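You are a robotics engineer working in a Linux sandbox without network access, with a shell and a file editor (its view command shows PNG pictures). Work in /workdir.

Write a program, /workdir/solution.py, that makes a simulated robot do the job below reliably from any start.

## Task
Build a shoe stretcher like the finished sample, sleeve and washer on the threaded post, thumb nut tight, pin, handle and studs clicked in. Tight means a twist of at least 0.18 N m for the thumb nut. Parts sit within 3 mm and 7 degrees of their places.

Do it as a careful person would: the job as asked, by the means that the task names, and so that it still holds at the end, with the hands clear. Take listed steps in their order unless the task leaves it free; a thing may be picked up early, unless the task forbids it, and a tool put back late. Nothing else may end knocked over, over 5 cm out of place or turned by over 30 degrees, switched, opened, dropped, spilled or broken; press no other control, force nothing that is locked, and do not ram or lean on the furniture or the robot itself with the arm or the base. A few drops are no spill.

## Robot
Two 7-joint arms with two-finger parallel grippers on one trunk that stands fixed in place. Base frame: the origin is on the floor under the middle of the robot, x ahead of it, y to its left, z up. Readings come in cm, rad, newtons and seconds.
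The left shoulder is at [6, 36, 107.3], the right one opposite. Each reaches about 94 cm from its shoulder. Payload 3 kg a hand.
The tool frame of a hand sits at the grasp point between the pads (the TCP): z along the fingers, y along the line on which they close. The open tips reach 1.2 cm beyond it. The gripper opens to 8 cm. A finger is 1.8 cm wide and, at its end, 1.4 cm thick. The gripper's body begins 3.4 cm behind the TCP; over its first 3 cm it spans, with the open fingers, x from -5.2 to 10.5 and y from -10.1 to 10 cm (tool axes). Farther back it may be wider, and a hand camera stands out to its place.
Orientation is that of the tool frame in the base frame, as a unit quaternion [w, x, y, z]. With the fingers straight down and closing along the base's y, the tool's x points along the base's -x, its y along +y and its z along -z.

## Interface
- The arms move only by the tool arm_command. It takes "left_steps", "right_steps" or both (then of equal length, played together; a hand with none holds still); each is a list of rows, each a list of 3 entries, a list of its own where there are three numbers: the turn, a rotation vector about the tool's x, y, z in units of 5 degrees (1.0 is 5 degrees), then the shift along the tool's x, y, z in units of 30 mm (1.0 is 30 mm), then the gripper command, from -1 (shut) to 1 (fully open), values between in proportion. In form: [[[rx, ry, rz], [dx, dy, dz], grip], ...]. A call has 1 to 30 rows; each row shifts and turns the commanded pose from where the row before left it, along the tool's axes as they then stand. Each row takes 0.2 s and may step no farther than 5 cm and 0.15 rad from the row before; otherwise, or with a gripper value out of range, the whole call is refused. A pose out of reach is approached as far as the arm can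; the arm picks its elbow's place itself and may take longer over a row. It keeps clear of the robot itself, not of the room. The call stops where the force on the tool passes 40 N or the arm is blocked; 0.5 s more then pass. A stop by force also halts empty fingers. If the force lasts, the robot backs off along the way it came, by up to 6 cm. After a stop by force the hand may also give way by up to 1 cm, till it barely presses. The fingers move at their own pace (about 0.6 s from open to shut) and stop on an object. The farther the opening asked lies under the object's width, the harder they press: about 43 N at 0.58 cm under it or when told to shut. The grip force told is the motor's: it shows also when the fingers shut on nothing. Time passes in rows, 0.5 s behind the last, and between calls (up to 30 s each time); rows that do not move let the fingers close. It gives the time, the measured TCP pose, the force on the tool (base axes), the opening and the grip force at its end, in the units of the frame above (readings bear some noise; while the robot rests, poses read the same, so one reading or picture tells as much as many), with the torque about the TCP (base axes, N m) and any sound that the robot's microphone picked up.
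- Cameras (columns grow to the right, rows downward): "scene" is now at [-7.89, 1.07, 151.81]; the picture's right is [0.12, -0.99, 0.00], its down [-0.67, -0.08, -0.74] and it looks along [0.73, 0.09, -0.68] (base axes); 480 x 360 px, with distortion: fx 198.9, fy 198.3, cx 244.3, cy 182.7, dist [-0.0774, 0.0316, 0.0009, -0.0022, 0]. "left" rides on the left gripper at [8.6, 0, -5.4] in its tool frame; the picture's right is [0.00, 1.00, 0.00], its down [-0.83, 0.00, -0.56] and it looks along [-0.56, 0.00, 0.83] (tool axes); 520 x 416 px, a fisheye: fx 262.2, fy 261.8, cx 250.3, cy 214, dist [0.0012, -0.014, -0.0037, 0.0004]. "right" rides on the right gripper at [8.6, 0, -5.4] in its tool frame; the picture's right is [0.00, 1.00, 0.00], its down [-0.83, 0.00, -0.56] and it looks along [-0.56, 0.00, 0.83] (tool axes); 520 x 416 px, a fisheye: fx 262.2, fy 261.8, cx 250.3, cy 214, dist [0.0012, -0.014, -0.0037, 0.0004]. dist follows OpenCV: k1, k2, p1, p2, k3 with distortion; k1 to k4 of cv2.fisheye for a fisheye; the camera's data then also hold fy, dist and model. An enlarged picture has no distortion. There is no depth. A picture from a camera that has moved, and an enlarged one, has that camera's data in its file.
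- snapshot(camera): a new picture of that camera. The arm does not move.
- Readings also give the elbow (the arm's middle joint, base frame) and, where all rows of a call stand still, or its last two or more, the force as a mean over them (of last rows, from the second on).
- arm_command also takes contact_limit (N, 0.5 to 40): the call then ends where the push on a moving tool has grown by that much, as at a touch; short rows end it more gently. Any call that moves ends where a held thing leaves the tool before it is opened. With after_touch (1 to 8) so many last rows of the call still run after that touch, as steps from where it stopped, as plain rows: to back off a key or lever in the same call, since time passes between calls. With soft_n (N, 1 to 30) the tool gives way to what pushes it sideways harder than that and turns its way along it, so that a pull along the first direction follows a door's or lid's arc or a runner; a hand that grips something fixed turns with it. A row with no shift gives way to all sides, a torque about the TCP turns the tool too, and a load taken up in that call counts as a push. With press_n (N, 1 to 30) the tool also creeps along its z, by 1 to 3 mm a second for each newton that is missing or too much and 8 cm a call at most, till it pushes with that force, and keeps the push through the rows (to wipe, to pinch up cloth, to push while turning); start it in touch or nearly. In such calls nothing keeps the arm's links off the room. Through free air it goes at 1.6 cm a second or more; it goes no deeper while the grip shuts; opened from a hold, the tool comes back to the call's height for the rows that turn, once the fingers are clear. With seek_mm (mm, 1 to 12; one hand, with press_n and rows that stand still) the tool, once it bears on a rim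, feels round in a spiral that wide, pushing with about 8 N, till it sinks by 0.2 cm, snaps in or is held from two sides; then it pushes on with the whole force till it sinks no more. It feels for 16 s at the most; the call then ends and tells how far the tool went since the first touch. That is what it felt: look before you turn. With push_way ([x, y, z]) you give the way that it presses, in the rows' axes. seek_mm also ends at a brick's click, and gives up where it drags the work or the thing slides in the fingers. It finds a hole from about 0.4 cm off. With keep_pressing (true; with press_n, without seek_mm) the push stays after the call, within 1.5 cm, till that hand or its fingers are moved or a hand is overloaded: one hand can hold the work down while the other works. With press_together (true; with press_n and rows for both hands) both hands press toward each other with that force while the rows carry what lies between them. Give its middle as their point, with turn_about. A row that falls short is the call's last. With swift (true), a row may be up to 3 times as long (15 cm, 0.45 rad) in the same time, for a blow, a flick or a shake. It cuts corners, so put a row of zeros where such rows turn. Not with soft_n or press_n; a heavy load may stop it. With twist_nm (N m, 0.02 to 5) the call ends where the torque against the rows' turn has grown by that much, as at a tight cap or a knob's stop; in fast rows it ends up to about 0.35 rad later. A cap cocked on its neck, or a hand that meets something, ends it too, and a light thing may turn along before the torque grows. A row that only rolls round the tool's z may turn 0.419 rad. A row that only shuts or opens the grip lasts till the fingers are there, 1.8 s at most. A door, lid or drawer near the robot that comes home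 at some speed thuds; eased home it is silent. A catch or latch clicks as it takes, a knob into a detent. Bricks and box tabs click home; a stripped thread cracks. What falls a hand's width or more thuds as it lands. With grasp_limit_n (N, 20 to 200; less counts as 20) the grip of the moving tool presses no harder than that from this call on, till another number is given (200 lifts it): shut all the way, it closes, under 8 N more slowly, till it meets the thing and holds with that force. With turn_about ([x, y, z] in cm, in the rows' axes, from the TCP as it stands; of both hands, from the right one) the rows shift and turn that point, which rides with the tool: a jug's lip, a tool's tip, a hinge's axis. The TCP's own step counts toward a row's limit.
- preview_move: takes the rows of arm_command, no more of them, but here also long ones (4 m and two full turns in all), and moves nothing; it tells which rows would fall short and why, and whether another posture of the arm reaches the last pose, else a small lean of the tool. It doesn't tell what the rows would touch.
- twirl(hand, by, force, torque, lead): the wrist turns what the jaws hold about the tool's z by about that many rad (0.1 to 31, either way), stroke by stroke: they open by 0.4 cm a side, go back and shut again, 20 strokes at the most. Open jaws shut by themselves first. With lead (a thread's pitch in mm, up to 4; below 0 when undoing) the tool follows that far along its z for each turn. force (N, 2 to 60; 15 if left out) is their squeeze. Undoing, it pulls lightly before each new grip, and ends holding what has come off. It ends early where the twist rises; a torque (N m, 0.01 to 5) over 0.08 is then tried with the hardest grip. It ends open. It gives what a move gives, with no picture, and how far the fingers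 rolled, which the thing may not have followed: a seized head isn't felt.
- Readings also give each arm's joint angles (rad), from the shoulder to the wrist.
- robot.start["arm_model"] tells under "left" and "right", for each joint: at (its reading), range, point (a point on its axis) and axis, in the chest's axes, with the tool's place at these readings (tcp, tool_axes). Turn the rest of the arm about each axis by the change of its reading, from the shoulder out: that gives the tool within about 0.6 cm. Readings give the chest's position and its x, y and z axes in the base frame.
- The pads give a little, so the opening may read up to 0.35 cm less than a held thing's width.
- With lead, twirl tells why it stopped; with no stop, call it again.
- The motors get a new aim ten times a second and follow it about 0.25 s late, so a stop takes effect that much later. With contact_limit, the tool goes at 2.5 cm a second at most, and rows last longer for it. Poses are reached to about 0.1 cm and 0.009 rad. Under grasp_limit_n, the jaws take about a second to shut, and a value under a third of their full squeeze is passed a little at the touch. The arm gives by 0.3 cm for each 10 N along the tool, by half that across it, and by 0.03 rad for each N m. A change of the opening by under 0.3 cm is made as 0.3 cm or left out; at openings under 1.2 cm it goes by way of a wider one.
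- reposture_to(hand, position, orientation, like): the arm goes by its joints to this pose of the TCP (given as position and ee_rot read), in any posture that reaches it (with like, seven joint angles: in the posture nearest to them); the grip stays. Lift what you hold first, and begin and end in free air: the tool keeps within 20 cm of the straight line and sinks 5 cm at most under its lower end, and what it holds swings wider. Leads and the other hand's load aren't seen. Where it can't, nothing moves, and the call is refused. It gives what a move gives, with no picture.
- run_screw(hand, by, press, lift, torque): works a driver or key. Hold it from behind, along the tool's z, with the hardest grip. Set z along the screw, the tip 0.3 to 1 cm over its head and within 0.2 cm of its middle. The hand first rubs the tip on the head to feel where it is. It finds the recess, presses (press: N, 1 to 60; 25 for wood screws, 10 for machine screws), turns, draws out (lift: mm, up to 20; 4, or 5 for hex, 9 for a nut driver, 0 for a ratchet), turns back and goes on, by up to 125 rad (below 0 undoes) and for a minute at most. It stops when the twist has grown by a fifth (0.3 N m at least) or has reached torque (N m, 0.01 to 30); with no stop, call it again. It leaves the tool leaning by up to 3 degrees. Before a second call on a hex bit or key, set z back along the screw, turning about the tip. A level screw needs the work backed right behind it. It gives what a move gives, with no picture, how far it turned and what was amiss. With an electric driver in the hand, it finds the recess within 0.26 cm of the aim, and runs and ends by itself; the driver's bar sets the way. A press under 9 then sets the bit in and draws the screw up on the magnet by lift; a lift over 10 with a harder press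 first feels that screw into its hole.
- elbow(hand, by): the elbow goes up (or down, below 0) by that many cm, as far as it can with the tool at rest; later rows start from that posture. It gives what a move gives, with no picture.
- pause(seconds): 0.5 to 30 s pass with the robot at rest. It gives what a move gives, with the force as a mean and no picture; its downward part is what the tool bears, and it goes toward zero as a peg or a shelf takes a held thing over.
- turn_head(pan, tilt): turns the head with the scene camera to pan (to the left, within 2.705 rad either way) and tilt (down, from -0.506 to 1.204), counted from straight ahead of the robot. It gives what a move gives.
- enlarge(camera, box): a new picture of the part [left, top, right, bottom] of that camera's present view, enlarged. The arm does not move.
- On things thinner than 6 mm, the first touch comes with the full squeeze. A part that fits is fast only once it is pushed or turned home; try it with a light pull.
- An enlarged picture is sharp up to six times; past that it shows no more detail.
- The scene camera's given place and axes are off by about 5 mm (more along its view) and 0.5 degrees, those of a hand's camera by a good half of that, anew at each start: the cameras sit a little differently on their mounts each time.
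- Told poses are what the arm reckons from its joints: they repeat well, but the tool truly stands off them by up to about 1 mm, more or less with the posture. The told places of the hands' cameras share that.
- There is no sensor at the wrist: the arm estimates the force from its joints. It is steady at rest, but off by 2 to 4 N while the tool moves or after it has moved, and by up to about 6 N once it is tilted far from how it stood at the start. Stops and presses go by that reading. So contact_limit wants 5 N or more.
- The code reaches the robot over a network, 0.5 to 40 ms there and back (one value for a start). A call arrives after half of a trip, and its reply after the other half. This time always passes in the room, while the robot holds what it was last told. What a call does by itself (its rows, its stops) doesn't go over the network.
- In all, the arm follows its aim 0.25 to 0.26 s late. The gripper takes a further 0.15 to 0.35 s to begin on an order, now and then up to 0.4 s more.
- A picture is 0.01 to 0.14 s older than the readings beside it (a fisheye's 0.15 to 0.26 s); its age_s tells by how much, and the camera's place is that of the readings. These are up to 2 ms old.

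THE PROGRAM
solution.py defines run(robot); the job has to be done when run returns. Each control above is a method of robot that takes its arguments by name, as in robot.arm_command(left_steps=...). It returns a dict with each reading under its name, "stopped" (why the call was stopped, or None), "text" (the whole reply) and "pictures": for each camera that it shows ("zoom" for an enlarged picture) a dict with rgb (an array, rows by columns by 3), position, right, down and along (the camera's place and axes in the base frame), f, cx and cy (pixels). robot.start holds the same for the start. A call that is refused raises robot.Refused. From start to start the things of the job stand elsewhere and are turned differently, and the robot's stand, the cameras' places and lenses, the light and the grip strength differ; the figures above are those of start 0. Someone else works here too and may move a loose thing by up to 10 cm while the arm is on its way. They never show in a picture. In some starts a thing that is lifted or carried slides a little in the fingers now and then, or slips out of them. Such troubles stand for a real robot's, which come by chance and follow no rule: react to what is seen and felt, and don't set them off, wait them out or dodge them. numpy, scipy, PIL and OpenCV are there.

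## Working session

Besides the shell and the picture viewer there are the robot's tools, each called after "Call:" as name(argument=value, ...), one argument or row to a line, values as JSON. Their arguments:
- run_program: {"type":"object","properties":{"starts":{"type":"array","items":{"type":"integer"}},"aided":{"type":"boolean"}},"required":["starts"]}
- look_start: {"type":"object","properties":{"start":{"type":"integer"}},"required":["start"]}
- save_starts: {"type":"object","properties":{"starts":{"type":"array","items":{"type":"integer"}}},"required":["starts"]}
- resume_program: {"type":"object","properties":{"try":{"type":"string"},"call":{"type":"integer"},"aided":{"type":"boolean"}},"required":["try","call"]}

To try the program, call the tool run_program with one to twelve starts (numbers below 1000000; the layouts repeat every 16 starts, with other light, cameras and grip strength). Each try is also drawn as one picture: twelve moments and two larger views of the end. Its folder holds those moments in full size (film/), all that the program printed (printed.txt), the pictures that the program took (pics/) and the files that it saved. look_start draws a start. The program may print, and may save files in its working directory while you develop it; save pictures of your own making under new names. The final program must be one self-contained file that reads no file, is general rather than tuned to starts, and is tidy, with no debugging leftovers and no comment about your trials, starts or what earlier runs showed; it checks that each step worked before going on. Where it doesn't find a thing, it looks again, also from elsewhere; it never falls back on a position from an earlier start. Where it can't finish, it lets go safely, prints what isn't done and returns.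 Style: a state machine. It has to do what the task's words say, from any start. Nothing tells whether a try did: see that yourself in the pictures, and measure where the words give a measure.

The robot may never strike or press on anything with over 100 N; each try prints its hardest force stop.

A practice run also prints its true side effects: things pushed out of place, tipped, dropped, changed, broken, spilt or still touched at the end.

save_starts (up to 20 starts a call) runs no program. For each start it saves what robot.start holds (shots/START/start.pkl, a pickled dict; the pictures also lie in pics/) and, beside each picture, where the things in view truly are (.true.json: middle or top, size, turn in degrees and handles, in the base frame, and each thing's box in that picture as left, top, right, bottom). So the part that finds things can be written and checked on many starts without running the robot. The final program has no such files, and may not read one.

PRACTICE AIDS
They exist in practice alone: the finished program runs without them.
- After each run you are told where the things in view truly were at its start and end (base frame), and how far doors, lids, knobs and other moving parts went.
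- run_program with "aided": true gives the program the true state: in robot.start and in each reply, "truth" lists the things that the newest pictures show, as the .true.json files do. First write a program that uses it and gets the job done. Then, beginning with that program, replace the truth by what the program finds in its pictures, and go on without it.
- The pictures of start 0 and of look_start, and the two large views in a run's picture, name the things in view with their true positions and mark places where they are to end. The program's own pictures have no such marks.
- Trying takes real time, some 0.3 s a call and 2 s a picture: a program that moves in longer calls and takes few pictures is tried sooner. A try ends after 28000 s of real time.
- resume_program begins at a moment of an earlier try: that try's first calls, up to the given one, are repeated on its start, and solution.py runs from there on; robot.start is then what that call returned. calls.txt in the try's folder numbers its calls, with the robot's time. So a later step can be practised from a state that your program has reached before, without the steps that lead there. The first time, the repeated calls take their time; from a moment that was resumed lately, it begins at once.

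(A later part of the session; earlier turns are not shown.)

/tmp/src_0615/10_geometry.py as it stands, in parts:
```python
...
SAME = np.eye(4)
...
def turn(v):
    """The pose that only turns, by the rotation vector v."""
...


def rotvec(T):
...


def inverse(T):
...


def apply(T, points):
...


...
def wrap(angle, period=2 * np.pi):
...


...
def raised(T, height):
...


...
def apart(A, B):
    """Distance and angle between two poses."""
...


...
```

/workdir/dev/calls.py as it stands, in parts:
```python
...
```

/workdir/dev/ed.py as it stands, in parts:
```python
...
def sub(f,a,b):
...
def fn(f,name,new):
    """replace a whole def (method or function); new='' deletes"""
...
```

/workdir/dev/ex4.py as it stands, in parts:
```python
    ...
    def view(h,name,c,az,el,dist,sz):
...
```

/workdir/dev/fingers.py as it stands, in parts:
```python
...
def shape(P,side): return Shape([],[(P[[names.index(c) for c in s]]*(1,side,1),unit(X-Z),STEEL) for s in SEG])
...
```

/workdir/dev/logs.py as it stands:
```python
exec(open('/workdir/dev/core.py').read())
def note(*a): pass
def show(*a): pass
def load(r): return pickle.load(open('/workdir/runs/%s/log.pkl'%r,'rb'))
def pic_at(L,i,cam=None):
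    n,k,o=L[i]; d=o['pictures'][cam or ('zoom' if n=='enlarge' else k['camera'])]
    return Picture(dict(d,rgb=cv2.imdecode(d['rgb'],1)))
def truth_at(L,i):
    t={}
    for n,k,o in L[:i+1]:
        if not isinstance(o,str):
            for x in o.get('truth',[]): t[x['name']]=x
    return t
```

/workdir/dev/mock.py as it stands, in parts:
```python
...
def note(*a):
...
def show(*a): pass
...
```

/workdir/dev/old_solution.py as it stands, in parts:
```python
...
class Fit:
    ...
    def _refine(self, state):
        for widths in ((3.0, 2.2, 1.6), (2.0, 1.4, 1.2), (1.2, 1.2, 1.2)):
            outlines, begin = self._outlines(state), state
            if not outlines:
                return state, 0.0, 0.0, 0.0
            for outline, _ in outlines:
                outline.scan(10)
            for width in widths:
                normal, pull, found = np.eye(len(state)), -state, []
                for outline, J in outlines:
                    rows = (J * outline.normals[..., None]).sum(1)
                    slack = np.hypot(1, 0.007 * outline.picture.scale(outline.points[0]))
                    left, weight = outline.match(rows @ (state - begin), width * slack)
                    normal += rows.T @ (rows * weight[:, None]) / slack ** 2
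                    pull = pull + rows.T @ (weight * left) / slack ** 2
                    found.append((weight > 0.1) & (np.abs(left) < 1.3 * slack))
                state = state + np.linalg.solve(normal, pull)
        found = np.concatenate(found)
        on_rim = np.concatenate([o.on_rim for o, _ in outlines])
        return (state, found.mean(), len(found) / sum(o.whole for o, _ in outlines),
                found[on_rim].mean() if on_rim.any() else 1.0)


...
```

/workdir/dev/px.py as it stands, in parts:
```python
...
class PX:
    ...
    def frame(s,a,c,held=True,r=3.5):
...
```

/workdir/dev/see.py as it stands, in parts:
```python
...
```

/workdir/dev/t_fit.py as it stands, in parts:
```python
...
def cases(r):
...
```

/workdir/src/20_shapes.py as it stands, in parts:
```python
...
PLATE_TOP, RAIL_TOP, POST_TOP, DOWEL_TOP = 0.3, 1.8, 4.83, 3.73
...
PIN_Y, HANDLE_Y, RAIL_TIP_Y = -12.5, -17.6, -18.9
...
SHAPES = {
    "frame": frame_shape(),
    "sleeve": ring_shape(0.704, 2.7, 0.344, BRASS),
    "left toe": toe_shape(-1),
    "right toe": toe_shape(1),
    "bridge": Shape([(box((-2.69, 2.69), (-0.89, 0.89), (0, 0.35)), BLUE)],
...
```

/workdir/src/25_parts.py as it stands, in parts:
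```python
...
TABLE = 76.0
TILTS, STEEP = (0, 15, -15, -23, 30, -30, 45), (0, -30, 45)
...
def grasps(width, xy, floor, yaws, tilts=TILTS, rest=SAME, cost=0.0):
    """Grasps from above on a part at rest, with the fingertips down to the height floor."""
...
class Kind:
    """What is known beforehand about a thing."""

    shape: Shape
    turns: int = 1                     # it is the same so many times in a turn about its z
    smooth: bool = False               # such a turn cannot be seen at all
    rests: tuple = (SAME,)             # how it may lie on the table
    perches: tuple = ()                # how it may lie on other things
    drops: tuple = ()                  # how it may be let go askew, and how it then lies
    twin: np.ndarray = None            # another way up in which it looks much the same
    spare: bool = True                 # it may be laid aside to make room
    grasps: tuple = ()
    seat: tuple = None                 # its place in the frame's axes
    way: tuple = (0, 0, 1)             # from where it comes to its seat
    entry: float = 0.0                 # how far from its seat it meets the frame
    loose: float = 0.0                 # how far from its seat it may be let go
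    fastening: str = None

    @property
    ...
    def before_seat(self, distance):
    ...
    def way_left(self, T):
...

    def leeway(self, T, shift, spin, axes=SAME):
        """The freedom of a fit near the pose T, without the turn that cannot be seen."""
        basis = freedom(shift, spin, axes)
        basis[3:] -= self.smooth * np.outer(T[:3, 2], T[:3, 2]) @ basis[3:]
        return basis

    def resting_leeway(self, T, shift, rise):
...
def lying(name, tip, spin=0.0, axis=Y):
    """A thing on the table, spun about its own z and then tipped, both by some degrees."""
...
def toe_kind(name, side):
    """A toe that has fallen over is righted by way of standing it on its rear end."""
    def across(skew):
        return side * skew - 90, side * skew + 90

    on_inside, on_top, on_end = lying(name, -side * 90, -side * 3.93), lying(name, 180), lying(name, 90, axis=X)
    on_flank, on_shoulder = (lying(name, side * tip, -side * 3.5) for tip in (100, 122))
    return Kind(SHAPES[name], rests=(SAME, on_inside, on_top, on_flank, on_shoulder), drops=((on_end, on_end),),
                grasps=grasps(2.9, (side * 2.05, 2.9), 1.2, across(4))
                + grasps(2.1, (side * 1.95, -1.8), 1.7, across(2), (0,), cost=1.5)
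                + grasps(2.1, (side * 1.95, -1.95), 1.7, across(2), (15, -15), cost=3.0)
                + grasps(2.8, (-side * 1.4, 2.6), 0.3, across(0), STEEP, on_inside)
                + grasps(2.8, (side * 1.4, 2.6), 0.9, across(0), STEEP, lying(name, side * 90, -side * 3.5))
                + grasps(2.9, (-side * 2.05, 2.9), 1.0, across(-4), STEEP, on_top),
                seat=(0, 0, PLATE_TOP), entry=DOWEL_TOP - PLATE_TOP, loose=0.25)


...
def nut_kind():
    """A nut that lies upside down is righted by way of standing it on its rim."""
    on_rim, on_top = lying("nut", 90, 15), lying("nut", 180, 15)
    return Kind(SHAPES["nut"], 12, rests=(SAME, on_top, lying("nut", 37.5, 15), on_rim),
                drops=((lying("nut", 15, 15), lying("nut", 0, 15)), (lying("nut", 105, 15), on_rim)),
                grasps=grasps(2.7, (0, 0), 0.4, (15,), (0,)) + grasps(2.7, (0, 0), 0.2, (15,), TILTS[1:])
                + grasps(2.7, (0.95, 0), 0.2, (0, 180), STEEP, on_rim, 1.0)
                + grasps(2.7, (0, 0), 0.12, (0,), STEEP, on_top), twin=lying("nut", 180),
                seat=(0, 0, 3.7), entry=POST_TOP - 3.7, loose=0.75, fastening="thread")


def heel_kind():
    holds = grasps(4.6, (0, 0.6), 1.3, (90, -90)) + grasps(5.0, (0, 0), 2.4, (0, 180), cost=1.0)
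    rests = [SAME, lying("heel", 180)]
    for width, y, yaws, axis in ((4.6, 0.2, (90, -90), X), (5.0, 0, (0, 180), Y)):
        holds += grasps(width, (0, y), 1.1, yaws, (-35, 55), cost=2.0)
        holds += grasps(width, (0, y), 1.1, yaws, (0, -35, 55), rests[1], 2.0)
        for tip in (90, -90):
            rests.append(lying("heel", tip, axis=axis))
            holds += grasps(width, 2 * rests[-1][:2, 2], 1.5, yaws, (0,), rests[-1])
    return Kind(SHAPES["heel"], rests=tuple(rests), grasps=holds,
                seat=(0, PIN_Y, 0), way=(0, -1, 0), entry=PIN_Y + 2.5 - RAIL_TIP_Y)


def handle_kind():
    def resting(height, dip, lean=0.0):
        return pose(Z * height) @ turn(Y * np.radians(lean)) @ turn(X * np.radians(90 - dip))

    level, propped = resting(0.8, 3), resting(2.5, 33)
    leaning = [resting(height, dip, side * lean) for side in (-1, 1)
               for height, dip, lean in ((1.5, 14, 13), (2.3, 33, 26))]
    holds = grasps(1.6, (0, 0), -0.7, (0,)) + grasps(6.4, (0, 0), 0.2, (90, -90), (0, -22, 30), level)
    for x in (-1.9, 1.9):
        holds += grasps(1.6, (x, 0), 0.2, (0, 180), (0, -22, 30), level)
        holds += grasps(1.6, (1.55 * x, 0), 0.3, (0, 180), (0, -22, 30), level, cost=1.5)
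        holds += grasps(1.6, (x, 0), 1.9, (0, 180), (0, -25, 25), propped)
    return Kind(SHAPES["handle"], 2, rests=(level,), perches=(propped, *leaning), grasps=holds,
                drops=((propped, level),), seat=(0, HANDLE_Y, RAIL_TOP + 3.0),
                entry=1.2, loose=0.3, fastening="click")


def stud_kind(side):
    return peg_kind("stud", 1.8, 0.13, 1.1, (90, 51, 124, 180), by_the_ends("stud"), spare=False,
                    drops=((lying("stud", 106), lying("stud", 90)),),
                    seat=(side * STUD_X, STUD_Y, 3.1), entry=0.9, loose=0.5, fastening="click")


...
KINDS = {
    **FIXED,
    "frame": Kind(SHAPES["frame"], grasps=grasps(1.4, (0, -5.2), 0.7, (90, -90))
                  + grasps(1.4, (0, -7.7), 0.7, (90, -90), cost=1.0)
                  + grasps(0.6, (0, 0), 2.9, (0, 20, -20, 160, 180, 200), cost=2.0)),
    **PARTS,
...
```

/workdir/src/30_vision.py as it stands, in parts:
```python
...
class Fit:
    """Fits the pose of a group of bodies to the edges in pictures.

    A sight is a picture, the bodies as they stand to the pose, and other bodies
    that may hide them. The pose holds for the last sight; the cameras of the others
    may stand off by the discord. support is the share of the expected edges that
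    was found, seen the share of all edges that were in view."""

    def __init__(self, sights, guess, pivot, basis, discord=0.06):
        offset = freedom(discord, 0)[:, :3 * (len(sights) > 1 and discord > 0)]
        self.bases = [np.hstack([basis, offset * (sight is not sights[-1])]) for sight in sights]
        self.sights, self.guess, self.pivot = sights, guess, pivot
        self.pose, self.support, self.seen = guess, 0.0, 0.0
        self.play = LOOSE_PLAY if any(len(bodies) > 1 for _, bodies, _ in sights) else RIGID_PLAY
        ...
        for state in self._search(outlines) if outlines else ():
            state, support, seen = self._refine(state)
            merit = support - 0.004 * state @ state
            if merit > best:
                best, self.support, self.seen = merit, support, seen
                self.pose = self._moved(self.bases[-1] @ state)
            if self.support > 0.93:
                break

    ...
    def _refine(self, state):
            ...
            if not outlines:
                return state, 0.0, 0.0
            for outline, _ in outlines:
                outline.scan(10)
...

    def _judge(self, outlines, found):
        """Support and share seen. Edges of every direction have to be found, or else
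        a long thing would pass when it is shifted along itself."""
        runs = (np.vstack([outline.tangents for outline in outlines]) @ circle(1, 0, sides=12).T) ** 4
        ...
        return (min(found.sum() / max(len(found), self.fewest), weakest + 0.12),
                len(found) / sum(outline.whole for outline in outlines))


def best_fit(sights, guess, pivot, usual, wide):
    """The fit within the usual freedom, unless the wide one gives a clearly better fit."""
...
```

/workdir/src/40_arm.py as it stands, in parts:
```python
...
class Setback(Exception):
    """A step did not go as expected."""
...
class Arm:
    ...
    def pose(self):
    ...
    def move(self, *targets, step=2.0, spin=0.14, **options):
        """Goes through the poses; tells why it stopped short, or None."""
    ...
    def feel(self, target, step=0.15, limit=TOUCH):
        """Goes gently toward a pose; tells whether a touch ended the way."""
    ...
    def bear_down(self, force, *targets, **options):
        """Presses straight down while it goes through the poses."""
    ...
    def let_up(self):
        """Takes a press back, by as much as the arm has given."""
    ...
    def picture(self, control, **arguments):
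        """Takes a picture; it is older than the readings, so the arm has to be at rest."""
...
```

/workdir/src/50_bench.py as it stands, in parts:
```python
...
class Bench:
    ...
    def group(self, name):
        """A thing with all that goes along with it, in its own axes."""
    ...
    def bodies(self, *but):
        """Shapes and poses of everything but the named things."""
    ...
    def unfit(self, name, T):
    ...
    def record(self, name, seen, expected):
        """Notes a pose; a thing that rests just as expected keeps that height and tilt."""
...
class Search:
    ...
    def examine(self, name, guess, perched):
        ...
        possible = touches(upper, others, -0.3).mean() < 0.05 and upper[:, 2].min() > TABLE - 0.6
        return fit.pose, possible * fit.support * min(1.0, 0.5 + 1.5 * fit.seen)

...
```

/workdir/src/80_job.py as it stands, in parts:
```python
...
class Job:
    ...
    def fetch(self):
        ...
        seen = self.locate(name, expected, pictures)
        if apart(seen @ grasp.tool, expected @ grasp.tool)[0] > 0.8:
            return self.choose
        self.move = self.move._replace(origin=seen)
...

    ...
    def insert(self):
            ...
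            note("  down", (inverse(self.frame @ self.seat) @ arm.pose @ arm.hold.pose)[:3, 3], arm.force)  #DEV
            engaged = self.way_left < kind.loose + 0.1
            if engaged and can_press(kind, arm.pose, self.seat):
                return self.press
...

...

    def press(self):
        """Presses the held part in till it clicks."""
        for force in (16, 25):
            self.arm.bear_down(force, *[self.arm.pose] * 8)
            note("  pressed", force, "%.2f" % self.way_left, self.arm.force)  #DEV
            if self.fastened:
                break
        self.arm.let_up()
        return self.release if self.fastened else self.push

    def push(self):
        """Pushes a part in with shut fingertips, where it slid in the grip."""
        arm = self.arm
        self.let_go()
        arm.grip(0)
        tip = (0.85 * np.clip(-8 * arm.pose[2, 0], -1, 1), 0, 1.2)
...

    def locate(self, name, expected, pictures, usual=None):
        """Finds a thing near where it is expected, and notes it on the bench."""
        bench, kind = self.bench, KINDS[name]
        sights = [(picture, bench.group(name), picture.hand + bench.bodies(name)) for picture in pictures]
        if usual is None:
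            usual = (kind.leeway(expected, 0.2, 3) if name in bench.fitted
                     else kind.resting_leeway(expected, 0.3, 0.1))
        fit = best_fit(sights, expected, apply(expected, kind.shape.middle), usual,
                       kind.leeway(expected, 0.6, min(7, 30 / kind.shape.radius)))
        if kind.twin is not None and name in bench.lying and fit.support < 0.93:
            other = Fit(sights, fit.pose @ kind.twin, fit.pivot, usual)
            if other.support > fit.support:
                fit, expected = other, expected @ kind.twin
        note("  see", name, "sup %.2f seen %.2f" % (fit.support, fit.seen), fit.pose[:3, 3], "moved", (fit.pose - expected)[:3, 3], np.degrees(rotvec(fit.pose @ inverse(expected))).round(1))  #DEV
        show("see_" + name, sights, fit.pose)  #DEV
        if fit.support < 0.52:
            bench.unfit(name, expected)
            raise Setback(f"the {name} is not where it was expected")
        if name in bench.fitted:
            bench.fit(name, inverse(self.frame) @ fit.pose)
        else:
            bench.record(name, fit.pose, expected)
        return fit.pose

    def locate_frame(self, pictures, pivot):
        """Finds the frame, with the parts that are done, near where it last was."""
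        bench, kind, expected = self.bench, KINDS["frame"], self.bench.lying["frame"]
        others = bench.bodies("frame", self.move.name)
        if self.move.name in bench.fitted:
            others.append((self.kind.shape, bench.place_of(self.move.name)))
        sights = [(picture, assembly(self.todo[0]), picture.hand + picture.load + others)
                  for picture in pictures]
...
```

View /workdir/pics/m.png

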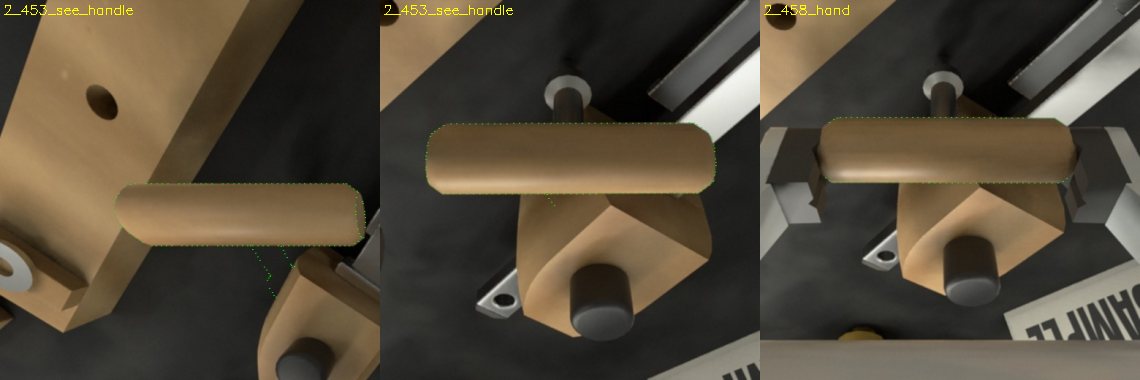

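```bash
cd /workdir && cp -r src dev/backup/src_1010 && python3 - <<'E'
exec(open('dev/ed.py').read())
fn(PT,'heel_kind','''
def heel_kind():
    """A heel that has fallen over is let go nearly upright, and tips onto its sole."""
    holds = grasps(4.6, (0, 0.6), 1.3, (90, -90)) + grasps(5.0, (0, 0), 2.4, (0, 180), cost=1.0)
    rests, drops = [SAME, lying("heel", 180)], []
    for width, y, yaws, axis, tip in ((4.6, 0.2, (90, -90), X, 90), (5.0, 0, (0, 180), Y, 94)):
        holds += grasps(width, (0, y), 1.1, yaws, STEEP, rests[1], 2.0)
        for way in (axis, -axis):
            rests.append(lying("heel", tip, axis=way))
            drops += [(lying("heel", tip - 75, axis=way), SAME), (lying("heel", 105, axis=way), rests[-1])]
            holds += grasps(width, 2 * rests[-1][:2, 2], 1.5, yaws, STEEP, rests[-1], 2.0)
    return Kind(SHAPES["heel"], rests=tuple(rests), drops=tuple(drops), grasps=holds,
                seat=(0, PIN_Y, 0), way=(0, -1, 0), entry=PIN_Y + 2.5 - RAIL_TIP_Y)
''')
sub(PT,'''    twin: np.ndarray = None            # another way up in which it looks much the same
''','''    twins: tuple = ()                  # other ways up in which it looks much the same
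''')
sub(PT,'twin=lying("nut", 180),','twins=(lying("nut", 180),),')
sub(PT,'''                drops=((propped, level),), seat=(0, HANDLE_Y, RAIL_TOP + 3.0),
                entry=1.2, loose=0.3, fastening="click")''','''                drops=((propped, level),), twins=tuple(turn(X * k * np.pi / 9) for k in range(1, 18)),
                seat=(0, HANDLE_Y, RAIL_TOP + 3.0), entry=1.2, loose=0.3, fastening="click")''')
sub(PT,'''                    drops=((lying("stud", 106), lying("stud", 90)),),
''','')
sub(PT,'''    def leeway(self, T, shift, spin, axes=SAME):''','''    def on_its_way(self, T):
        """Whether a pose in the frame's axes lies between the entry and the seat."""
        off = T[:3, 3] - self.before_seat(np.clip(self.way_left(T), 0, self.entry))[:3, 3]
        return np.linalg.norm(off) < 1.0 and T[2, 2] > 0.9

    def squared(self, T):
        """The pose of a round part that is tipped, rolled so that the fingers can come level."""
        roll = wrap(np.arctan2(-T[2, 1], -T[2, 0]), np.pi / 6)
        return T @ turn(Z * roll) if self.smooth and abs(T[2, 2]) < 0.98 else T

    def leeway(self, T, shift, spin, axes=SAME):''')
sub(PT,'''                + grasps(2.9, (-side * 2.05, 2.9), 1.0, across(-4), STEEP, on_top),''','''                + grasps(2.9, (-side * 2.05, 2.9), 1.0, across(-4), STEEP, on_top),''')
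sub(B,'return fit.pose, possible *','return kind.squared(fit.pose), possible *')
sub(V,'''was found, seen the share of all edges that were in view."""''','''was found, seen the share of all edges that were in view, and evidence the
    number of edge points found less that of those missed."""''')
sub(V,'self.pose, self.support, self.seen = guess, 0.0, 0.0','self.pose, self.support, self.seen, self.evidence = guess, 0.0, 0.0, 0')
sub(V,'''            state, support, seen = self._refine(state)
            merit = support - 0.004 * state @ state
            if merit > best:
                best, self.support, self.seen = merit, support, seen
''','''            state, support, seen, evidence = self._refine(state)
            merit = support - 0.004 * state @ state
            if merit > best:
                best, self.support, self.seen, self.evidence = merit, support, seen, evidence
''')
sub(V,'return state, 0.0, 0.0','return state, 0.0, 0.0, 0')
sub(V,'''        """Support and share seen. Edges of every direction have to be found, or else
        a long thing would pass when it is shifted along itself."""''','''        """Support, share seen and evidence. Edges of every direction have to be found,
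        or else a long thing would pass when it is shifted along itself."""''')
sub(V,'len(found) / sum(outline.whole for outline in outlines))','len(found) / sum(outline.whole for outline in outlines), 2 * found.sum() - len(found))')
fn(J,'locate','''
    def locate(self, name, expected, pictures, usual=None):
        """Finds a thing near where it is expected, and notes it on the bench."""
        bench, kind = self.bench, KINDS[name]
        sights = [(picture, bench.group(name), picture.hand + bench.bodies(name)) for picture in pictures]
        if usual is None:
            usual = (kind.leeway(expected, 0.2, 3) if name in bench.fitted
                     else kind.resting_leeway(expected, 0.3, 0.1))
        fit = best_fit(sights, expected, apply(expected, kind.shape.middle), usual,
                       kind.leeway(expected, 0.6, min(7, 30 / kind.shape.radius)))
        for twin in [fit.pose @ T for T in kind.twins if name in bench.lying]:
            if apply(twin, kind.shape.corners)[:, 2].min() > TABLE - 0.8:
                other = Fit(sights, twin, fit.pivot, usual)
                if other.evidence > fit.evidence + 15:
                    note("    twin", other.evidence, fit.evidence)  #DEV
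                    fit, expected = other, twin
        seen = kind.squared(fit.pose)
        note("  see", name, "sup %.2f seen %.2f" % (fit.support, fit.seen), fit.pose[:3, 3], "moved", (fit.pose - expected)[:3, 3], np.degrees(rotvec(fit.pose @ inverse(expected))).round(1))  #DEV
        show("see_" + name, sights, fit.pose)  #DEV
        if fit.support < 0.52:
            bench.unfit(name, expected)
            raise Setback(f"the {name} is not where it was expected")
        if name in bench.lying:
            bench.record(name, seen, expected)
        elif kind.on_its_way(inverse(self.frame) @ seen):
            bench.fit(name, inverse(self.frame) @ seen)
        else:
            bench.unfit(name, seen)
            raise Setback(f"the {name} lies beside its place")
        return seen
''')
sub(J,'''        if apart(seen @ grasp.tool, expected @ grasp.tool)[0] > 0.8:
            return self.choose''','''        distance, angle = apart(seen @ grasp.tool, expected @ grasp.tool)
        if distance > 0.8 or angle > 0.3:
            return self.choose''')
sub(J,'''            engaged = self.way_left < kind.loose + 0.1
''','''            if kind.fastening == "click" and self.way_left < 0 and not (touched or self.fastened):
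                self.bench.unfit(self.move.name, self.move.origin)
                raise Setback(f"the {self.move.name} has missed its hole")
            engaged = self.way_left < kind.loose + 0.1
''')
fn(J,'press','''
    def press(self):
        """Presses the held part in till it clicks. A pin that does not click first
        takes the heel along to its stop, where the holes meet."""
        arm = self.arm
        for force in (16, 25):
            arm.bear_down(force, *[arm.pose] * 8)
            note("  pressed", force, "%.2f" % self.way_left, self.arm.force)  #DEV
            arm.let_up()
            if self.fastened:
                return self.release
            if self.move.name == "pin" and force < 20 and self.way_left > 0.3:
                arm.feel(pose(0.3 * self.frame[:3, 1]) @ arm.pose)
        return self.push
''')
E
grep -h "down" runs/025_*/notes.txt | wc -l; for r in runs/025_* runs/028_*; do python3 dev/brief.py $(basename $r); done | grep -E "s (pin|handle|right stud|left stud) " | grep -oE "(pin|handle|stud) [LR][0-9]+.*" | grep -E " D" | sed -E 's/ [shf]\.[0-9]+!?//g; s/:0//; s/ W//g' | sort | awk '{printf "%s | ", $0} END {print ""}' | cut -c1-5000; cat dev/t_fit.py
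```

```text
137
handle L0 D0.12 P16 (snap) P25 => 0.02/1.0 | handle L8 D0.21 | handle R0 D-0. P16 (snap) P25 => -0.03/0.9 | handle R0 D-0.1 P16 P25 !!the handle is not where it was expected@559 | 629s real 946 s, cpu 79 s | handle R0 D0.04 P16 (snap) P25 => 0.03/0.8 | handle R0 D0.06 P16 (snap) P25 => 0.01/0.7 | handle R0 D0.07 P16 (snap) P25 => 0.01/0.8 | handle R0 D0.07 P16 (snap) P25 => 0.03/0.1 | handle R0 D0.08 P16 (snap) P25 => 0.00/0.8 | handle R0 D0.09 P16 (snap) P25 => 0.02/0.2 | handle R0 D0.09 P16 (snap) P25 => 0.04/0.9 | handle R0 D0.1 P16 (snap) P25 => 0.02/1.0 | handle R0 D0.11 P16 (snap) P25 => -0.01/0.2 | handle R8 D-0.18 | handle R8 D0.05 | handle R8 D0.08 | handle R8 D0.09 | handle R8 D0.11 | handle R8 D0.12 | handle R8 D0.12 | handle R8 D0.14 | handle R8 D0.18 | handle R8 D0.19 | handle R8 D1.13 D0.11 | pin L0 D0.97 P16 (snap) P25 => 0.02/0.3 | pin L0 D1.02 P16 (snap) P25 => -0.01/2.2 | pin L0 D1.74 D1.15 P16 (snap) P25 => -0.01/0.6 | pin L1 D1.14 P16 (snap) P25 => -0.06/0.9 | pin R0 D0.51 P16 P25 => 0.65/0.3 | pin R0 D0.59 P16 P25 => 0.59/0.7 | pin R0 D0.62 P16 P25 (snap) => -0.05/0.8 | pin R0 D0.95 (snap) P16 => -0.05/0.9 | pin R0 D0.96 (snap) P16 => -0.01/0.2 | pin R0 D0.98 (snap) P16 => 0.01/0.7 | pin R0 D1. (snap) P16 => -0.01/0.4 | pin R0 D1. (snap) P16 => 0.00/0.4 | pin R0 D1. (snap) P16 => 0.02/0.6 | pin R21 D0.98 P16 P25 (snap) => 0.02/0.4 | pin R21 D1.01 P16 P25 (snap) => -0.02/0.0 | pin R21 D1.7 D0.77 P16 P25 => 0.58/2.5 | pin R24 D1.01 | stud L0 D0.1 (snap) P16 => 0.01/0.2 | 996s real 1660 s, cpu 81 s | stud L0 D0.11 (snap) P16 => 0.00/0.2 | 792s real 1174 s, cpu 91 s | stud L0 D0.13 (snap) P16 => 0.02/0.5 | 900s real 1470 s, cpu 79 s | stud L0 D0.14 (snap) P16 => 0.02/0.3 | 908s real 1458 s, cpu 82 s | stud L0 D0.15 P16 (snap) P25 => 0.03/0.7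 | 812s real 1376 s, cpu 73 s | stud L0 D0.17 P16 (snap) P25 => 0.00/0.2 | 830s real 1339 s, cpu 70 s | stud L0 D0.18 (snap) P16 => 0.03/0.1 | stud L0 D0.19 P16 (snap) P25 => -0.00/0.3 | stud L0 D0.28 (snap) P16 => 0.07/0.5 | stud L0 D1.01 D0.23 (snap) P16 => -0.01/0.5 | stud L1 D0.04 (snap) P16 => -0.10/0.5 | stud L1 D0.05 (snap) P16 => 0.01/0.3 | 770s real 1375 s, cpu 69 s | stud L1 D0.06 (snap) P16 => 0.04/0.2 | 744s real 1248 s, cpu 61 s | stud L1 D0.07 P16 (snap) P25 => -0.06/0.2 | stud L1 D0.16 P16 (snap) P25 => 0.04/0.8 | 764s real 1317 s, cpu 58 s | stud L1 D0.3 P16 (snap) P25 => 0.01/0.5 | stud L1 D0.35 P16 (snap) P25 => 0.09/0.8 | stud L13 D0.09 | stud R0 D0.15 (snap) P16 => 0.02/0.1 | stud R0 D0.16 (snap) P16 => 0.04/0.5 | stud R0 D0.19 (snap) P16 => 0.06/0.0 | 
"""t_fit.py run...: redo the two-view fits of a log"""
exec(open('/workdir/dev/logs.py').read()); exec(open('/workdir/dev/worlds.py').read())
import re
NAMES.update({'spreader sleeve':'sleeve','washer':'washer','lock pin':'pin'})
def bench_at(L,i):
    W={}
    for t in truth_at(L,i).values():
        n=NAMES.get(t['name'])
        if n:
            R=turn(Z*np.radians(t['yaw']))@(turn(X*np.radians(t['tilt'])) if n=='handle' else SAME)
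            W[n]=pose(t['centre'])@R@pose(-KINDS[n].shape.middle)
    return W
def cases(r):
    L=load(r); mounts={}; st=''; part=None
    rd=dict(L[0][2]); 
    def pic(i):
        rd=dict(L[0][2])
        for n,k,o in L[1:i]:
            if n not in('enlarge','snapshot') and not isinstance(o,str): rd.update(o)
        side=L[i][1]['camera']; a=Arm(None,side,rd); a.mount=mounts[side]; p=pic_at(L,i)
        return a.aim(p,pose(a.pose[:3,3],(p.camera@inverse(CAMERA_MOUNT))[:3,:3]))
    done=[]
    for l in open('/workdir/runs/%s/notes.txt'%r):
        m=re.match(r'\[(\d+) (\d+)s\] +(.*)',l)
        if not m: continue
        i,x=int(m[1]),m[3]; f=[float(v) for v in re.findall(r'-?\d+\.?\d*',x)]
        if x.startswith('calibrate'): mounts[x.split()[1]]=pose(f[1:4],CAMERA_MOUNT[:3,:3])
        if x.startswith('=='): st=x[3:]
        if x.startswith('plan'): part=re.match(r'plan (.*) (left|right) grasp',x)[1]
        if x.startswith('CHECK') and 'True' in x: done.append(part)
        if (x.startswith('see') and st=='fetch') or (x.startswith('frame sup') and st in('fetch','present')):
            ids=[j for j in range(i+1) if L[j][0]=='enlarge'][-2:]
            yield i,st,part,x.startswith('see'),f,[pic(j) for j in ids],bench_at(L,i),list(done)
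if __name__=='__main__':
  for r in sys.argv[1:]:
    for i,st,part,see,f,pics,W,done in cases(r):
        out=[]
        if see:
            if part in('handle','frame'): continue
            T=W.get(part)
            if T is None: T=pose(f[2:5]); T[2,3]=78.2
            if part=='pin' and T[2,3]<79.3: T[2,3]=78.8
            kind=KINDS[part]; oth=[(KINDS[n].shape,P) for n,P in W.items() if n!=part]
            sights=[(p,[(kind.shape,SAME)],p.hand+oth) for p in pics]; piv=apply(T,kind.shape.middle); basis=kind.resting_leeway(T,.3,.1)
        else:
            T=W['frame'].copy(); T[2,3]=76; oth=[(KINDS[n].shape,P) for n,P in W.items() if n not in done+['frame']]
            sights=[(p,assembly(part),p.hand+oth) for p in pics]; piv=apply(T,KINDS[part].seat); basis=freedom((.25,.25,.1),(.15,.15,1.5))
        for d in(0,.06,.12):
            F=Fit(sights,T,piv,basis,d); e=apply(F.pose@inverse(T),piv)-piv
            out.append('%.2f [%5.2f %5.2f %5.2f]'%(F.support,*e))
        print('%4d %-5s %-10s %.2f | '%(i,'see' if see else 'frame',part,f[0])+' | '.join(out),flush=True)
```

```bash
cd /workdir && python3 - <<'E'
exec(open('dev/ed.py').read())
sub(J,'''            if kind.fastening == "click" and self.way_left < 0 and not (touched or self.fastened):
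''','''            if kind.fastening == "click" and self.way_left < 0 and not (
                    touched or arm.feel(raised(arm.pose, -0.3)) or self.fastened):
''')
E
python3 build.py dev && cat > dev/t_twin.py <<'E'
__name__='x'; exec(open('/workdir/dev/t_fit.py').read())
for r in sys.argv[1:]:
    for i,st,part,see,f,pics,W,done in cases(r):
        if not see or part not in('handle','nut') or part not in W: continue
        T=W[part]; kind=KINDS[part]
        if part=='handle' and abs(T[2,3]-80.8)<.3 or part=='nut' and T[2,3]>79: continue
        oth=[(KINDS[n].shape,P) for n,P in W.items() if n!=part]
        sights=[(p,[(kind.shape,SAME)],p.hand+oth) for p in pics]; piv=apply(T,kind.shape.middle); basis=kind.resting_leeway(T,.3,.1)
        if part=='handle': T[:3,3]=f[2:5]
        F=Fit(sights,T,piv,basis); t=time.time()
        print(r[4:],i,part,'%.2f'%F.support,F.evidence,[Fit(sights,F.pose@w,piv,basis).evidence for w in kind.twins if apply(F.pose@w,kind.shape.corners)[:,2].min()>75.2],'%.0fs'%(time.time()-t),flush=True)
E
export OMP_NUM_THREADS=1; (python3 dev/t_twin.py 028_start2 028_start7 025_start25 025_start26 025_start17 025_start23 > /tmp/a & python3 dev/t_twin.py 025_start28 025_start20 025_start21 025_start22 028_start1 028_start5 > /tmp/b; wait; cat /tmp/a /tmp/b | sed 's/np.int64(\([-0-9]*\))/\1/g')
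```

```text
2396 lines
unused ['swing', 'anchors']
start2 418 handle 0.89 224 [198, 164, 145, 143, 155, 151, 151, 113, 98, 121, 155, 132, 138, 116, 114, 128, 182] 3s
start2 453 handle 0.93 272 [230, 238, 224, 187, 137, 122, 112, 89, 77, 103, 124, 108, 107, 120, 136, 134, 171] 3s
start2 477 handle 0.73 158 [150, 136, 112, 95, 53, 61, 105, 117, 113, 170, 261, 228, 182] 2s
start2 484 handle 0.78 188 [161, 156, 162, 156, 90, 97, 151, 172, 148, 182, 280, 244, 211] 2s
start2 510 handle 0.81 201 [189, 168, 162, 166, 144, 78, 129, 187, 154, 128, 165, 207, 289] 2s
start2 536 handle 0.83 208 [185, 167, 163, 151, 141, 81, 77, 107, 164, 137, 142, 204, 285] 2s
start7 387 handle 0.81 179 [146, 65, 73, 95, 117, 134, 149, 156, 202, 158] 2s
start7 434 handle 0.60 156 [182, 177, 170, 151, 113, 105, 134, 153, 333, 188] 2s
start7 470 handle 0.52 146 [150, 163, 144, 100, 112, 137, 126, 143, 301, 210] 2s
start7 477 handle 0.58 153 [181, 175, 167, 138, 117, 94, 141, 154, 342, 201] 2s
start7 499 handle 0.42 104 [115, 101, 99, 109, 109, 106, 122, 163, 249] 2s
start7 541 handle 0.61 178 [174, 174, 142, 84, 92, 134, 141, 147, 329, 193] 2s
start7 567 handle 0.42 93 [112, 116, 110, 89, 100, 107, 136, 160, 258] 2s
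start25 229 nut 1.00 240 [60] 0s
start25 428 handle 0.41 -79 [50, -38, 0, -52, -46, -37, 19, 174, 96, 66, 213, 203] 2s
start25 452 handle 0.82 248 [148, 143, 103, 127, 98, 82, 99, 115, 91, 88] 2s
start26 186 nut 0.98 269 [47] 0s
start23 196 nut 0.99 231 [37] 0s
start23 364 handle 0.78 161 [141, 73, 47, 56, 63, 47, 72, 74, 210, 154] 2s
start23 395 handle 0.84 166 [141, 67, 45, 68, 62, 59, 73, 82, 194, 154] 3s
start23 427 handle 0.81 164 [144, 73, 52, 79, 68, 48, 74, 92, 200, 147] 2s
start23 457 handle 0.82 165 [140, 76, 61, 60, 52, 50, 66, 84, 202, 153] 2s
start23 486 handle 0.81 165 [152, 73, 47, 74, 64, 35, 72, 84, 207, 149] 2s
start23 515 handle 0.82 164 [151, 62, 57, 66, 42, 55, 59, 78, 192, 157] 2s
start28 231 nut 0.95 188 [19] 0s
start28 395 handle 0.90 329 [245, 187, 168, 103, 122, 163, 204, 215, 214, 227] 2s
start28 416 handle 0.85 255 [134, 119, 96, 98, 76, 68, 74, 120, 113, 84] 2s
start20 211 nut 1.00 230 [50] 0s
start20 377 handle 0.78 235 [181, 121, 122, 137, 104, 115, 103, 140, 168, 155] 2s
start20 402 handle 0.81 273 [151, 137, 114, 115, 116, 111, 102, 130, 118, 114] 2s
start21 196 nut 1.00 212 [33] 0s
start21 361 handle 0.92 360 [214, 206, 162, 123, 112, 160, 218, 217, 212, 225] 2s
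start21 386 handle 0.84 283 [146, 141, 104, 115, 93, 105, 83, 126, 109, 110] 2s
start22 378 nut 0.98 199 [30] 0s
start22 545 handle 0.87 261 [172, 139, 114, 107, 116, 142, 114, 111, 111, 117] 2s
start1 288 handle 0.90 349 [205, 197, 156, 93, 106, 152, 211, 215, 209, 219] 2s
start1 316 handle 0.82 253 [142, 113, 114, 108, 103, 96, 81, 120, 83, 95] 2s
start1 353 handle 0.88 298 [173, 130, 89, 102, 112, 105, 134, 156, 184, 166] 2s
start1 378 handle 0.85 254 [139, 119, 113, 79, 67, 76, 78, 127, 145, 165] 2s
start5 334 handle 0.93 367 [213, 203, 168, 117, 124, 160, 210, 217, 215, 218] 2s
start5 358 handle 0.94 301 [141, 139, 136, 110, 94, 92, 105, 119, 96, 117] 2s
start5 404 handle 0.87 290 [156, 119, 101, 67, 99, 125, 116, 138, 205, 218] 2s
start5 425 handle 0.70 234 [144, 137, 109, 112, 95, 94, 88, 130, 97, 98] 2s
```

```bash
cd /workdir && python3 dev/brief.py 028_start7 | cut -c1-200; python3 dev/see.py 300 4 028_start7:387 028_start7:392 028_start7:398 028_start7:404 028_start7:434 028_start7:440
```

```text
--- 028_start7

47 24s right toe L0:0 s.96 h.96 f.91 h.94 D0.12 f.86 s.98 => 0.12/0.2
76 77s left toe L14:0 s.97 h.95 f.88 h.96 D0.01 f.83 s.96 => -0.02/1.5
104 108s heel R14:0 s.93 h.00 !!the part left the fingers@120
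143 146s heel R14:0 s.53 !!the fingers did not close on the heel@153
180 177s heel R27:0 s.91 h.93 f.89 h.93 D-1.03 D0.2 f.79 s.95 => -0.09/0.3
211 224s pin R0:0 s.97 h.97 !!the part left the fingers@224
250 254s pin R27:0>63,-21 s.80 !!the fingers met something above the pin@259
278 285s pin L-1:0>68,0 s.84
312 316s pin R27:0>63,-21 s.76 h.00 h.88 s.81
339 358s pin R21:0 s.71 h.71 f.95 h.99 D1.01 P16 P25 (snap) f.95 s.93 => -0.02/0.0
381 413s handle R10:0>66,14 s.80 h.20 s.41 !!the handle is not where it was expected@404
427 453s handle L10:0>66,17 s.90 h.91 !!the left hand did not get where it should@441 !!the part left the fingers@442
463 496s handle L8:0 s.87
470 515s handle L10:0>66,17 s.92 h.92 h.89 s.86
493 552s handle L8:0 s.77 h.98 !!the part left the fingers@506
533 590s handle L16:0>65,17 s.89 h.96 h.92 s.88
561 639s handle L8:0 s.85 h.00 f.97 h.90 D0.21
586 669s handle R0:0 f.92 s.93 h.97 D0.09 P16 (snap) P25 f.82 s.96 => 0.04/0.9
609 703s right stud L0:0 s.00 h.00 !!the part left the fingers@623
642 739s right stud L0:0 s.00 f.77 h.98 D0.28 (snap) P16 f.84 s.00 => 0.07/0.5
672 775s left stud L0:0 s.12 !!the left stud is not where it was expected@678
699 791s left stud L-1:0>69,4 s.94
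725 824s left stud R14:0 s.00 h.00 !!the part left the fingers@740
760 870s left stud L45:0>62,22 s.97 h.96 h.96 s.98 !!there is no way to put the left stud on@783 !!there is no way to put the left stud on@799 !!there is no way to put the left stud on@816 !!there is 
```

View /workdir/pics/m.png

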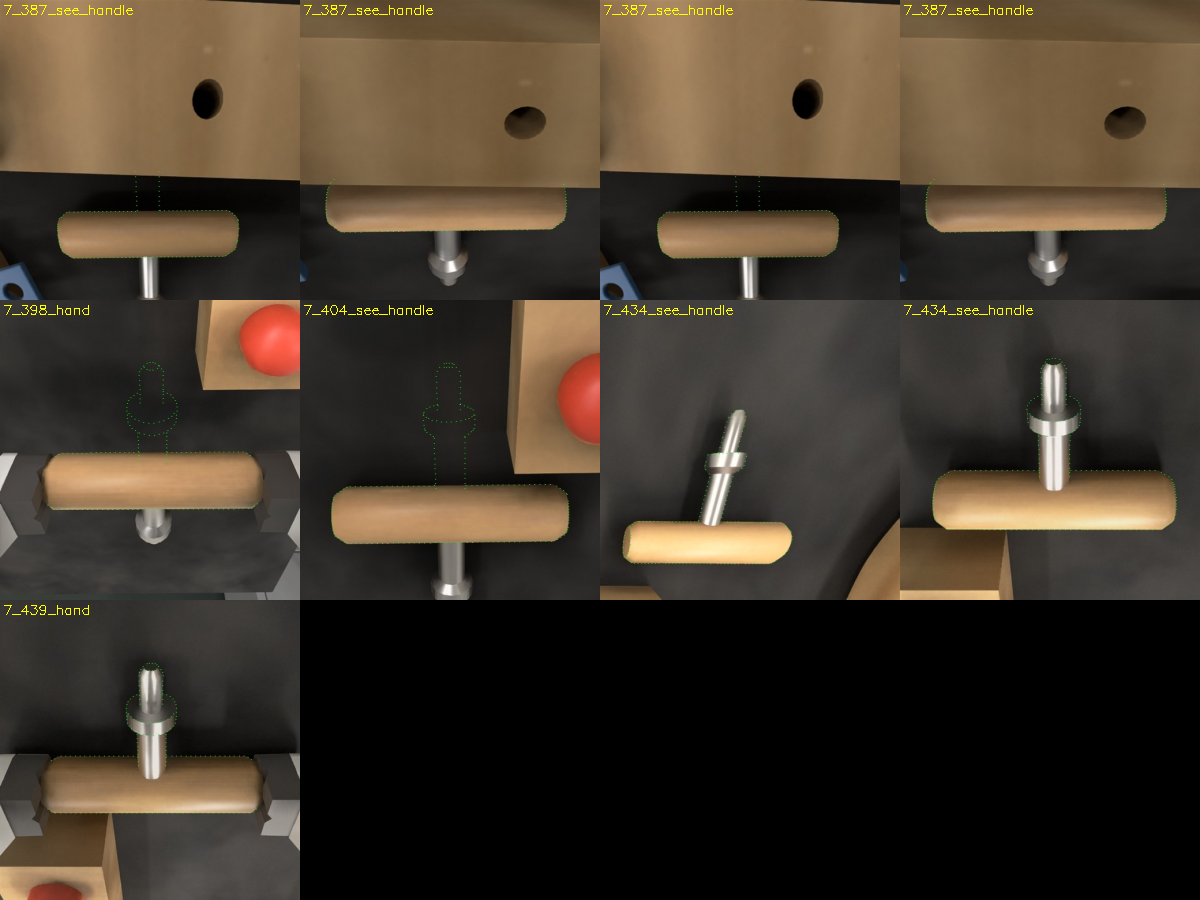

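```bash
cd /workdir && python3 dev/calls.py 028_start7 435 446 -t | cut -c1-260; python3 dev/calls.py 028_start7 257 260 | cut -c1-200; python3 dev/calls.py 028_start7 150 154 | cut -c1-200;  python3 dev/calls.py 028_start7 200 208 | cut -c1-200; grep -E "found (heel|pin)|see (heel|pin)" runs/028_start7/notes.txt | sed -n 3,12p | cut -c1-180; python3 dev/see.py 300 4 028_start7:150 028_start7:257 028_start7:187 028_start7:200
```

```text
435 l1 r[0,0,0] d[0.1,0.04,-0.0] g7.8 c8  [66.43, 13.7, 79.54] yaw -90 tilt 0 F [-0.5, 1.7, 0.4] gap 7.98 T [-0.16, -0.17, -0.01] 
436 l8 r[0,0,0] d[-0.08,0.01,2.17] g7.8 c8  [66.44, 13.61, 77.36] yaw -90 tilt 1 F [-0.2, 0.8, -0.9] gap 7.98 T [-0.16, -0.03, 0.03] 
437 l1 r[0,0,0] d[0.0,0.0,0.0] g0.0  [66.43, 13.61, 77.34] yaw -90 tilt 1 F [-0.3, 0.8, -0.9] gap 6.33 T [-0.15, -0.05, 0.02] 
440 l3 r[0,0,0] d[0.04,-0.01,-5.02] g0.0  [66.44, 13.59, 82.41] yaw -90 tilt 1 F [-0.3, 0.2, -0.6] gap 6.36 T [0.08, -0.12, 0.02] 
441 l26 r[1,0,-120] d[1.77,2.01,0.08] g0.0  [66.47, 13.72, 82.4] yaw -87 tilt 1 F [-0.6, 0.5, -0.9] gap 5.34 T [0.05, -0.18, 0.05] stopped in row 1 (left ha
442 l1 r[0,0,3] d[-0.15,-0.03,2.03] g0.0  [66.37, 13.57, 80.36] yaw -90 tilt 1 F [0.6, -1.2, -1.1] gap 0.0 T [0.17, -0.06, 0.07] 
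443 l1 r[0,0,0] d[0.0,0.0,0.0] g1.5  [66.38, 13.57, 80.36] yaw -90 tilt 1 F [0.6, -1.2, -1.2] gap 1.5 T [0.17, -0.07, 0.06] 
444 l4 r[0,0,0] d[0.03,-0.01,-3.63] g1.5  [66.43, 13.6, 84.04] yaw -90 tilt 1 F [0.3, 1.5, -0.5] gap 1.5 T [-0.13, -0.05, 0.02] 
445 l1 r[0,0,0] d[0.0,0.0,0.0] g1.5  [66.43, 13.58, 84.04] yaw -90 tilt 1 F [0.4, 1.6, -0.5] gap 1.5 T [-0.14, -0.03, 0.02] 
446 l18 r[2,1,-90] d[5.49,0.59,-17.82] g8.0  [62.82, 17.97, 102.01] yaw 0 tilt 0 F [-0.2, -0.5, -0.1] gap 7.95 T [0.14, 0.02, -0.07] 
258 r1 r[0,1,0] d[0.06,-0.18,0.01] g1.0 c8  [66.62, 1.47, 79.71] yaw 19 tilt 8 F [1.4, 0.8, -0.1] gap 1.05 
259 r8 r[0,0,0] d[-0.29,0.03,2.14] g1.0 c8  [66.67, 1.48, 79.28] yaw 19 tilt 8 F [1.9, 0.8, -1.0] gap 1.05 stopped in row 5 (right h
260 r5 r[0,0,0] d[0.66,-0.03,-4.77] g1.0  [66.63, 1.45, 84.04] yaw 19 tilt 8 F [1.9, 1.6, 1.0] gap 1.05 
151 r1 r[0,0,0] d[0.12,-0.06,0.0] g6.4 c8  [74.57, -12.49, 82.0] yaw -19 tilt 0 F [1.7, 1.7, 1.1] gap 6.39 
152 r9 r[0,0,0] d[-0.06,-0.01,2.41] g6.4 c8  [74.67, -12.49, 79.56] yaw -19 tilt 0 F [-0.7, 1.0, 0.9] gap 6.39 
153 r1 r[0,0,0] d[0.0,0.0,0.0] g0.0  [74.66, -12.49, 79.56] yaw -19 tilt 0 F [0.4, 1.2, 2.7] gap 0.0 
154 r1 r[0,0,0] d[0.0,0.0,0.0] g1.5  [74.66, -12.49, 79.56] yaw -19 tilt 0 F [0.5, 1.2, 2.6] gap 1.5 
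202 r3 r[0,0,0] d[-0.45,-0.69,0.25] g0.0 c8  [75.39, -11.69, 79.91] yaw 175 tilt 45 F [1.0, 0.0, 4.9] gap 4.95 
203 r1 r[0,0,0] d[-0.17,-0.14,0.09] g0.0 c8  [75.34, -11.47, 79.91] yaw 174 tilt 45 F [0.3, -0.8, 6.7] gap 4.95 
204 r1 r[0,0,-1] d[-0.13,0.07,0.14] g0.0 c8  [75.34, -11.45, 79.9] yaw 175 tilt 45 F [0.5, 1.2, 9.5] gap 4.95 
205 r1 r[0,0,0] d[-0.12,0.09,0.13] g0.0 c8  [75.34, -11.44, 79.9] yaw 175 tilt 45 F [0.7, 2.5, 12.6] gap 4.95 
206 r27 r[0,0,0] d[-0.02,-9.45,0.02] g0.0 c8  [76.27, -3.33, 79.9] yaw 175 tilt 45 F [0.1, 1.6, 1.6] gap 4.95 stopped in row 26 (right 
207 r4 r[0,0,0] d[-0.16,-1.28,-0.08] g0.0 c8  [76.24, -2.09, 79.89] yaw 175 tilt 45 F [1.2, -1.9, 3.6] gap 4.95 
208 r1 r[0,0,0] d[0.0,0.0,0.0] g6.4  [76.22, -2.09, 79.81] yaw 175 tilt 45 F [1.1, 0.9, 1.2] gap 6.45 
[113 122s]   see heel sup 0.93 seen 1.00 [ 72.18 -25.81  76.  ] moved [-0.02 -0.04 -0.  ] [ 0.1 -0.  -0. ]
[135 146s]   found heel 0.91 [ 74.66 -12.49  76.09] -19 up [-0.  0.  1.] False
[142 146s]   found pin 1.08 [63.11  0.01 78.81] -90 up [-0. -0.  1.] False
[150 162s]   see heel sup 0.53 seen 1.00 [ 74.62 -12.5   75.98] moved [-0.04 -0.02 -0.02] [ 0.2 -0.   0. ]
[168 177s]   found heel 0.99 [ 78.7  -19.97  76.03] -29 up [-0.  0.  1.] False
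[179 177s]   found pin 1.07 [63.26  0.06 78.81] -90 up [0. 0. 1.] False
[188 197s]   see heel sup 0.91 seen 1.00 [ 78.72 -20.04  76.  ] moved [ 0.02 -0.06  0.  ] [0.2 0.1 0. ]
[211 224s]   see heel sup 0.95 seen 1.00 [76.47 -2.12 76.01] moved [0.08 0.08 0.16] [-0.2  0.1  0.1]
[217 232s]   see pin sup 0.97 seen 0.77 [63.2  -0.03 78.8 ] moved [-0.06 -0.09  0.  ] [ 0.  -0.1 -0. ]
[250 254s]   found pin 0.80 [68.1   2.05 76.94] 19 up [-1.   -0.01 -0.03] False
```

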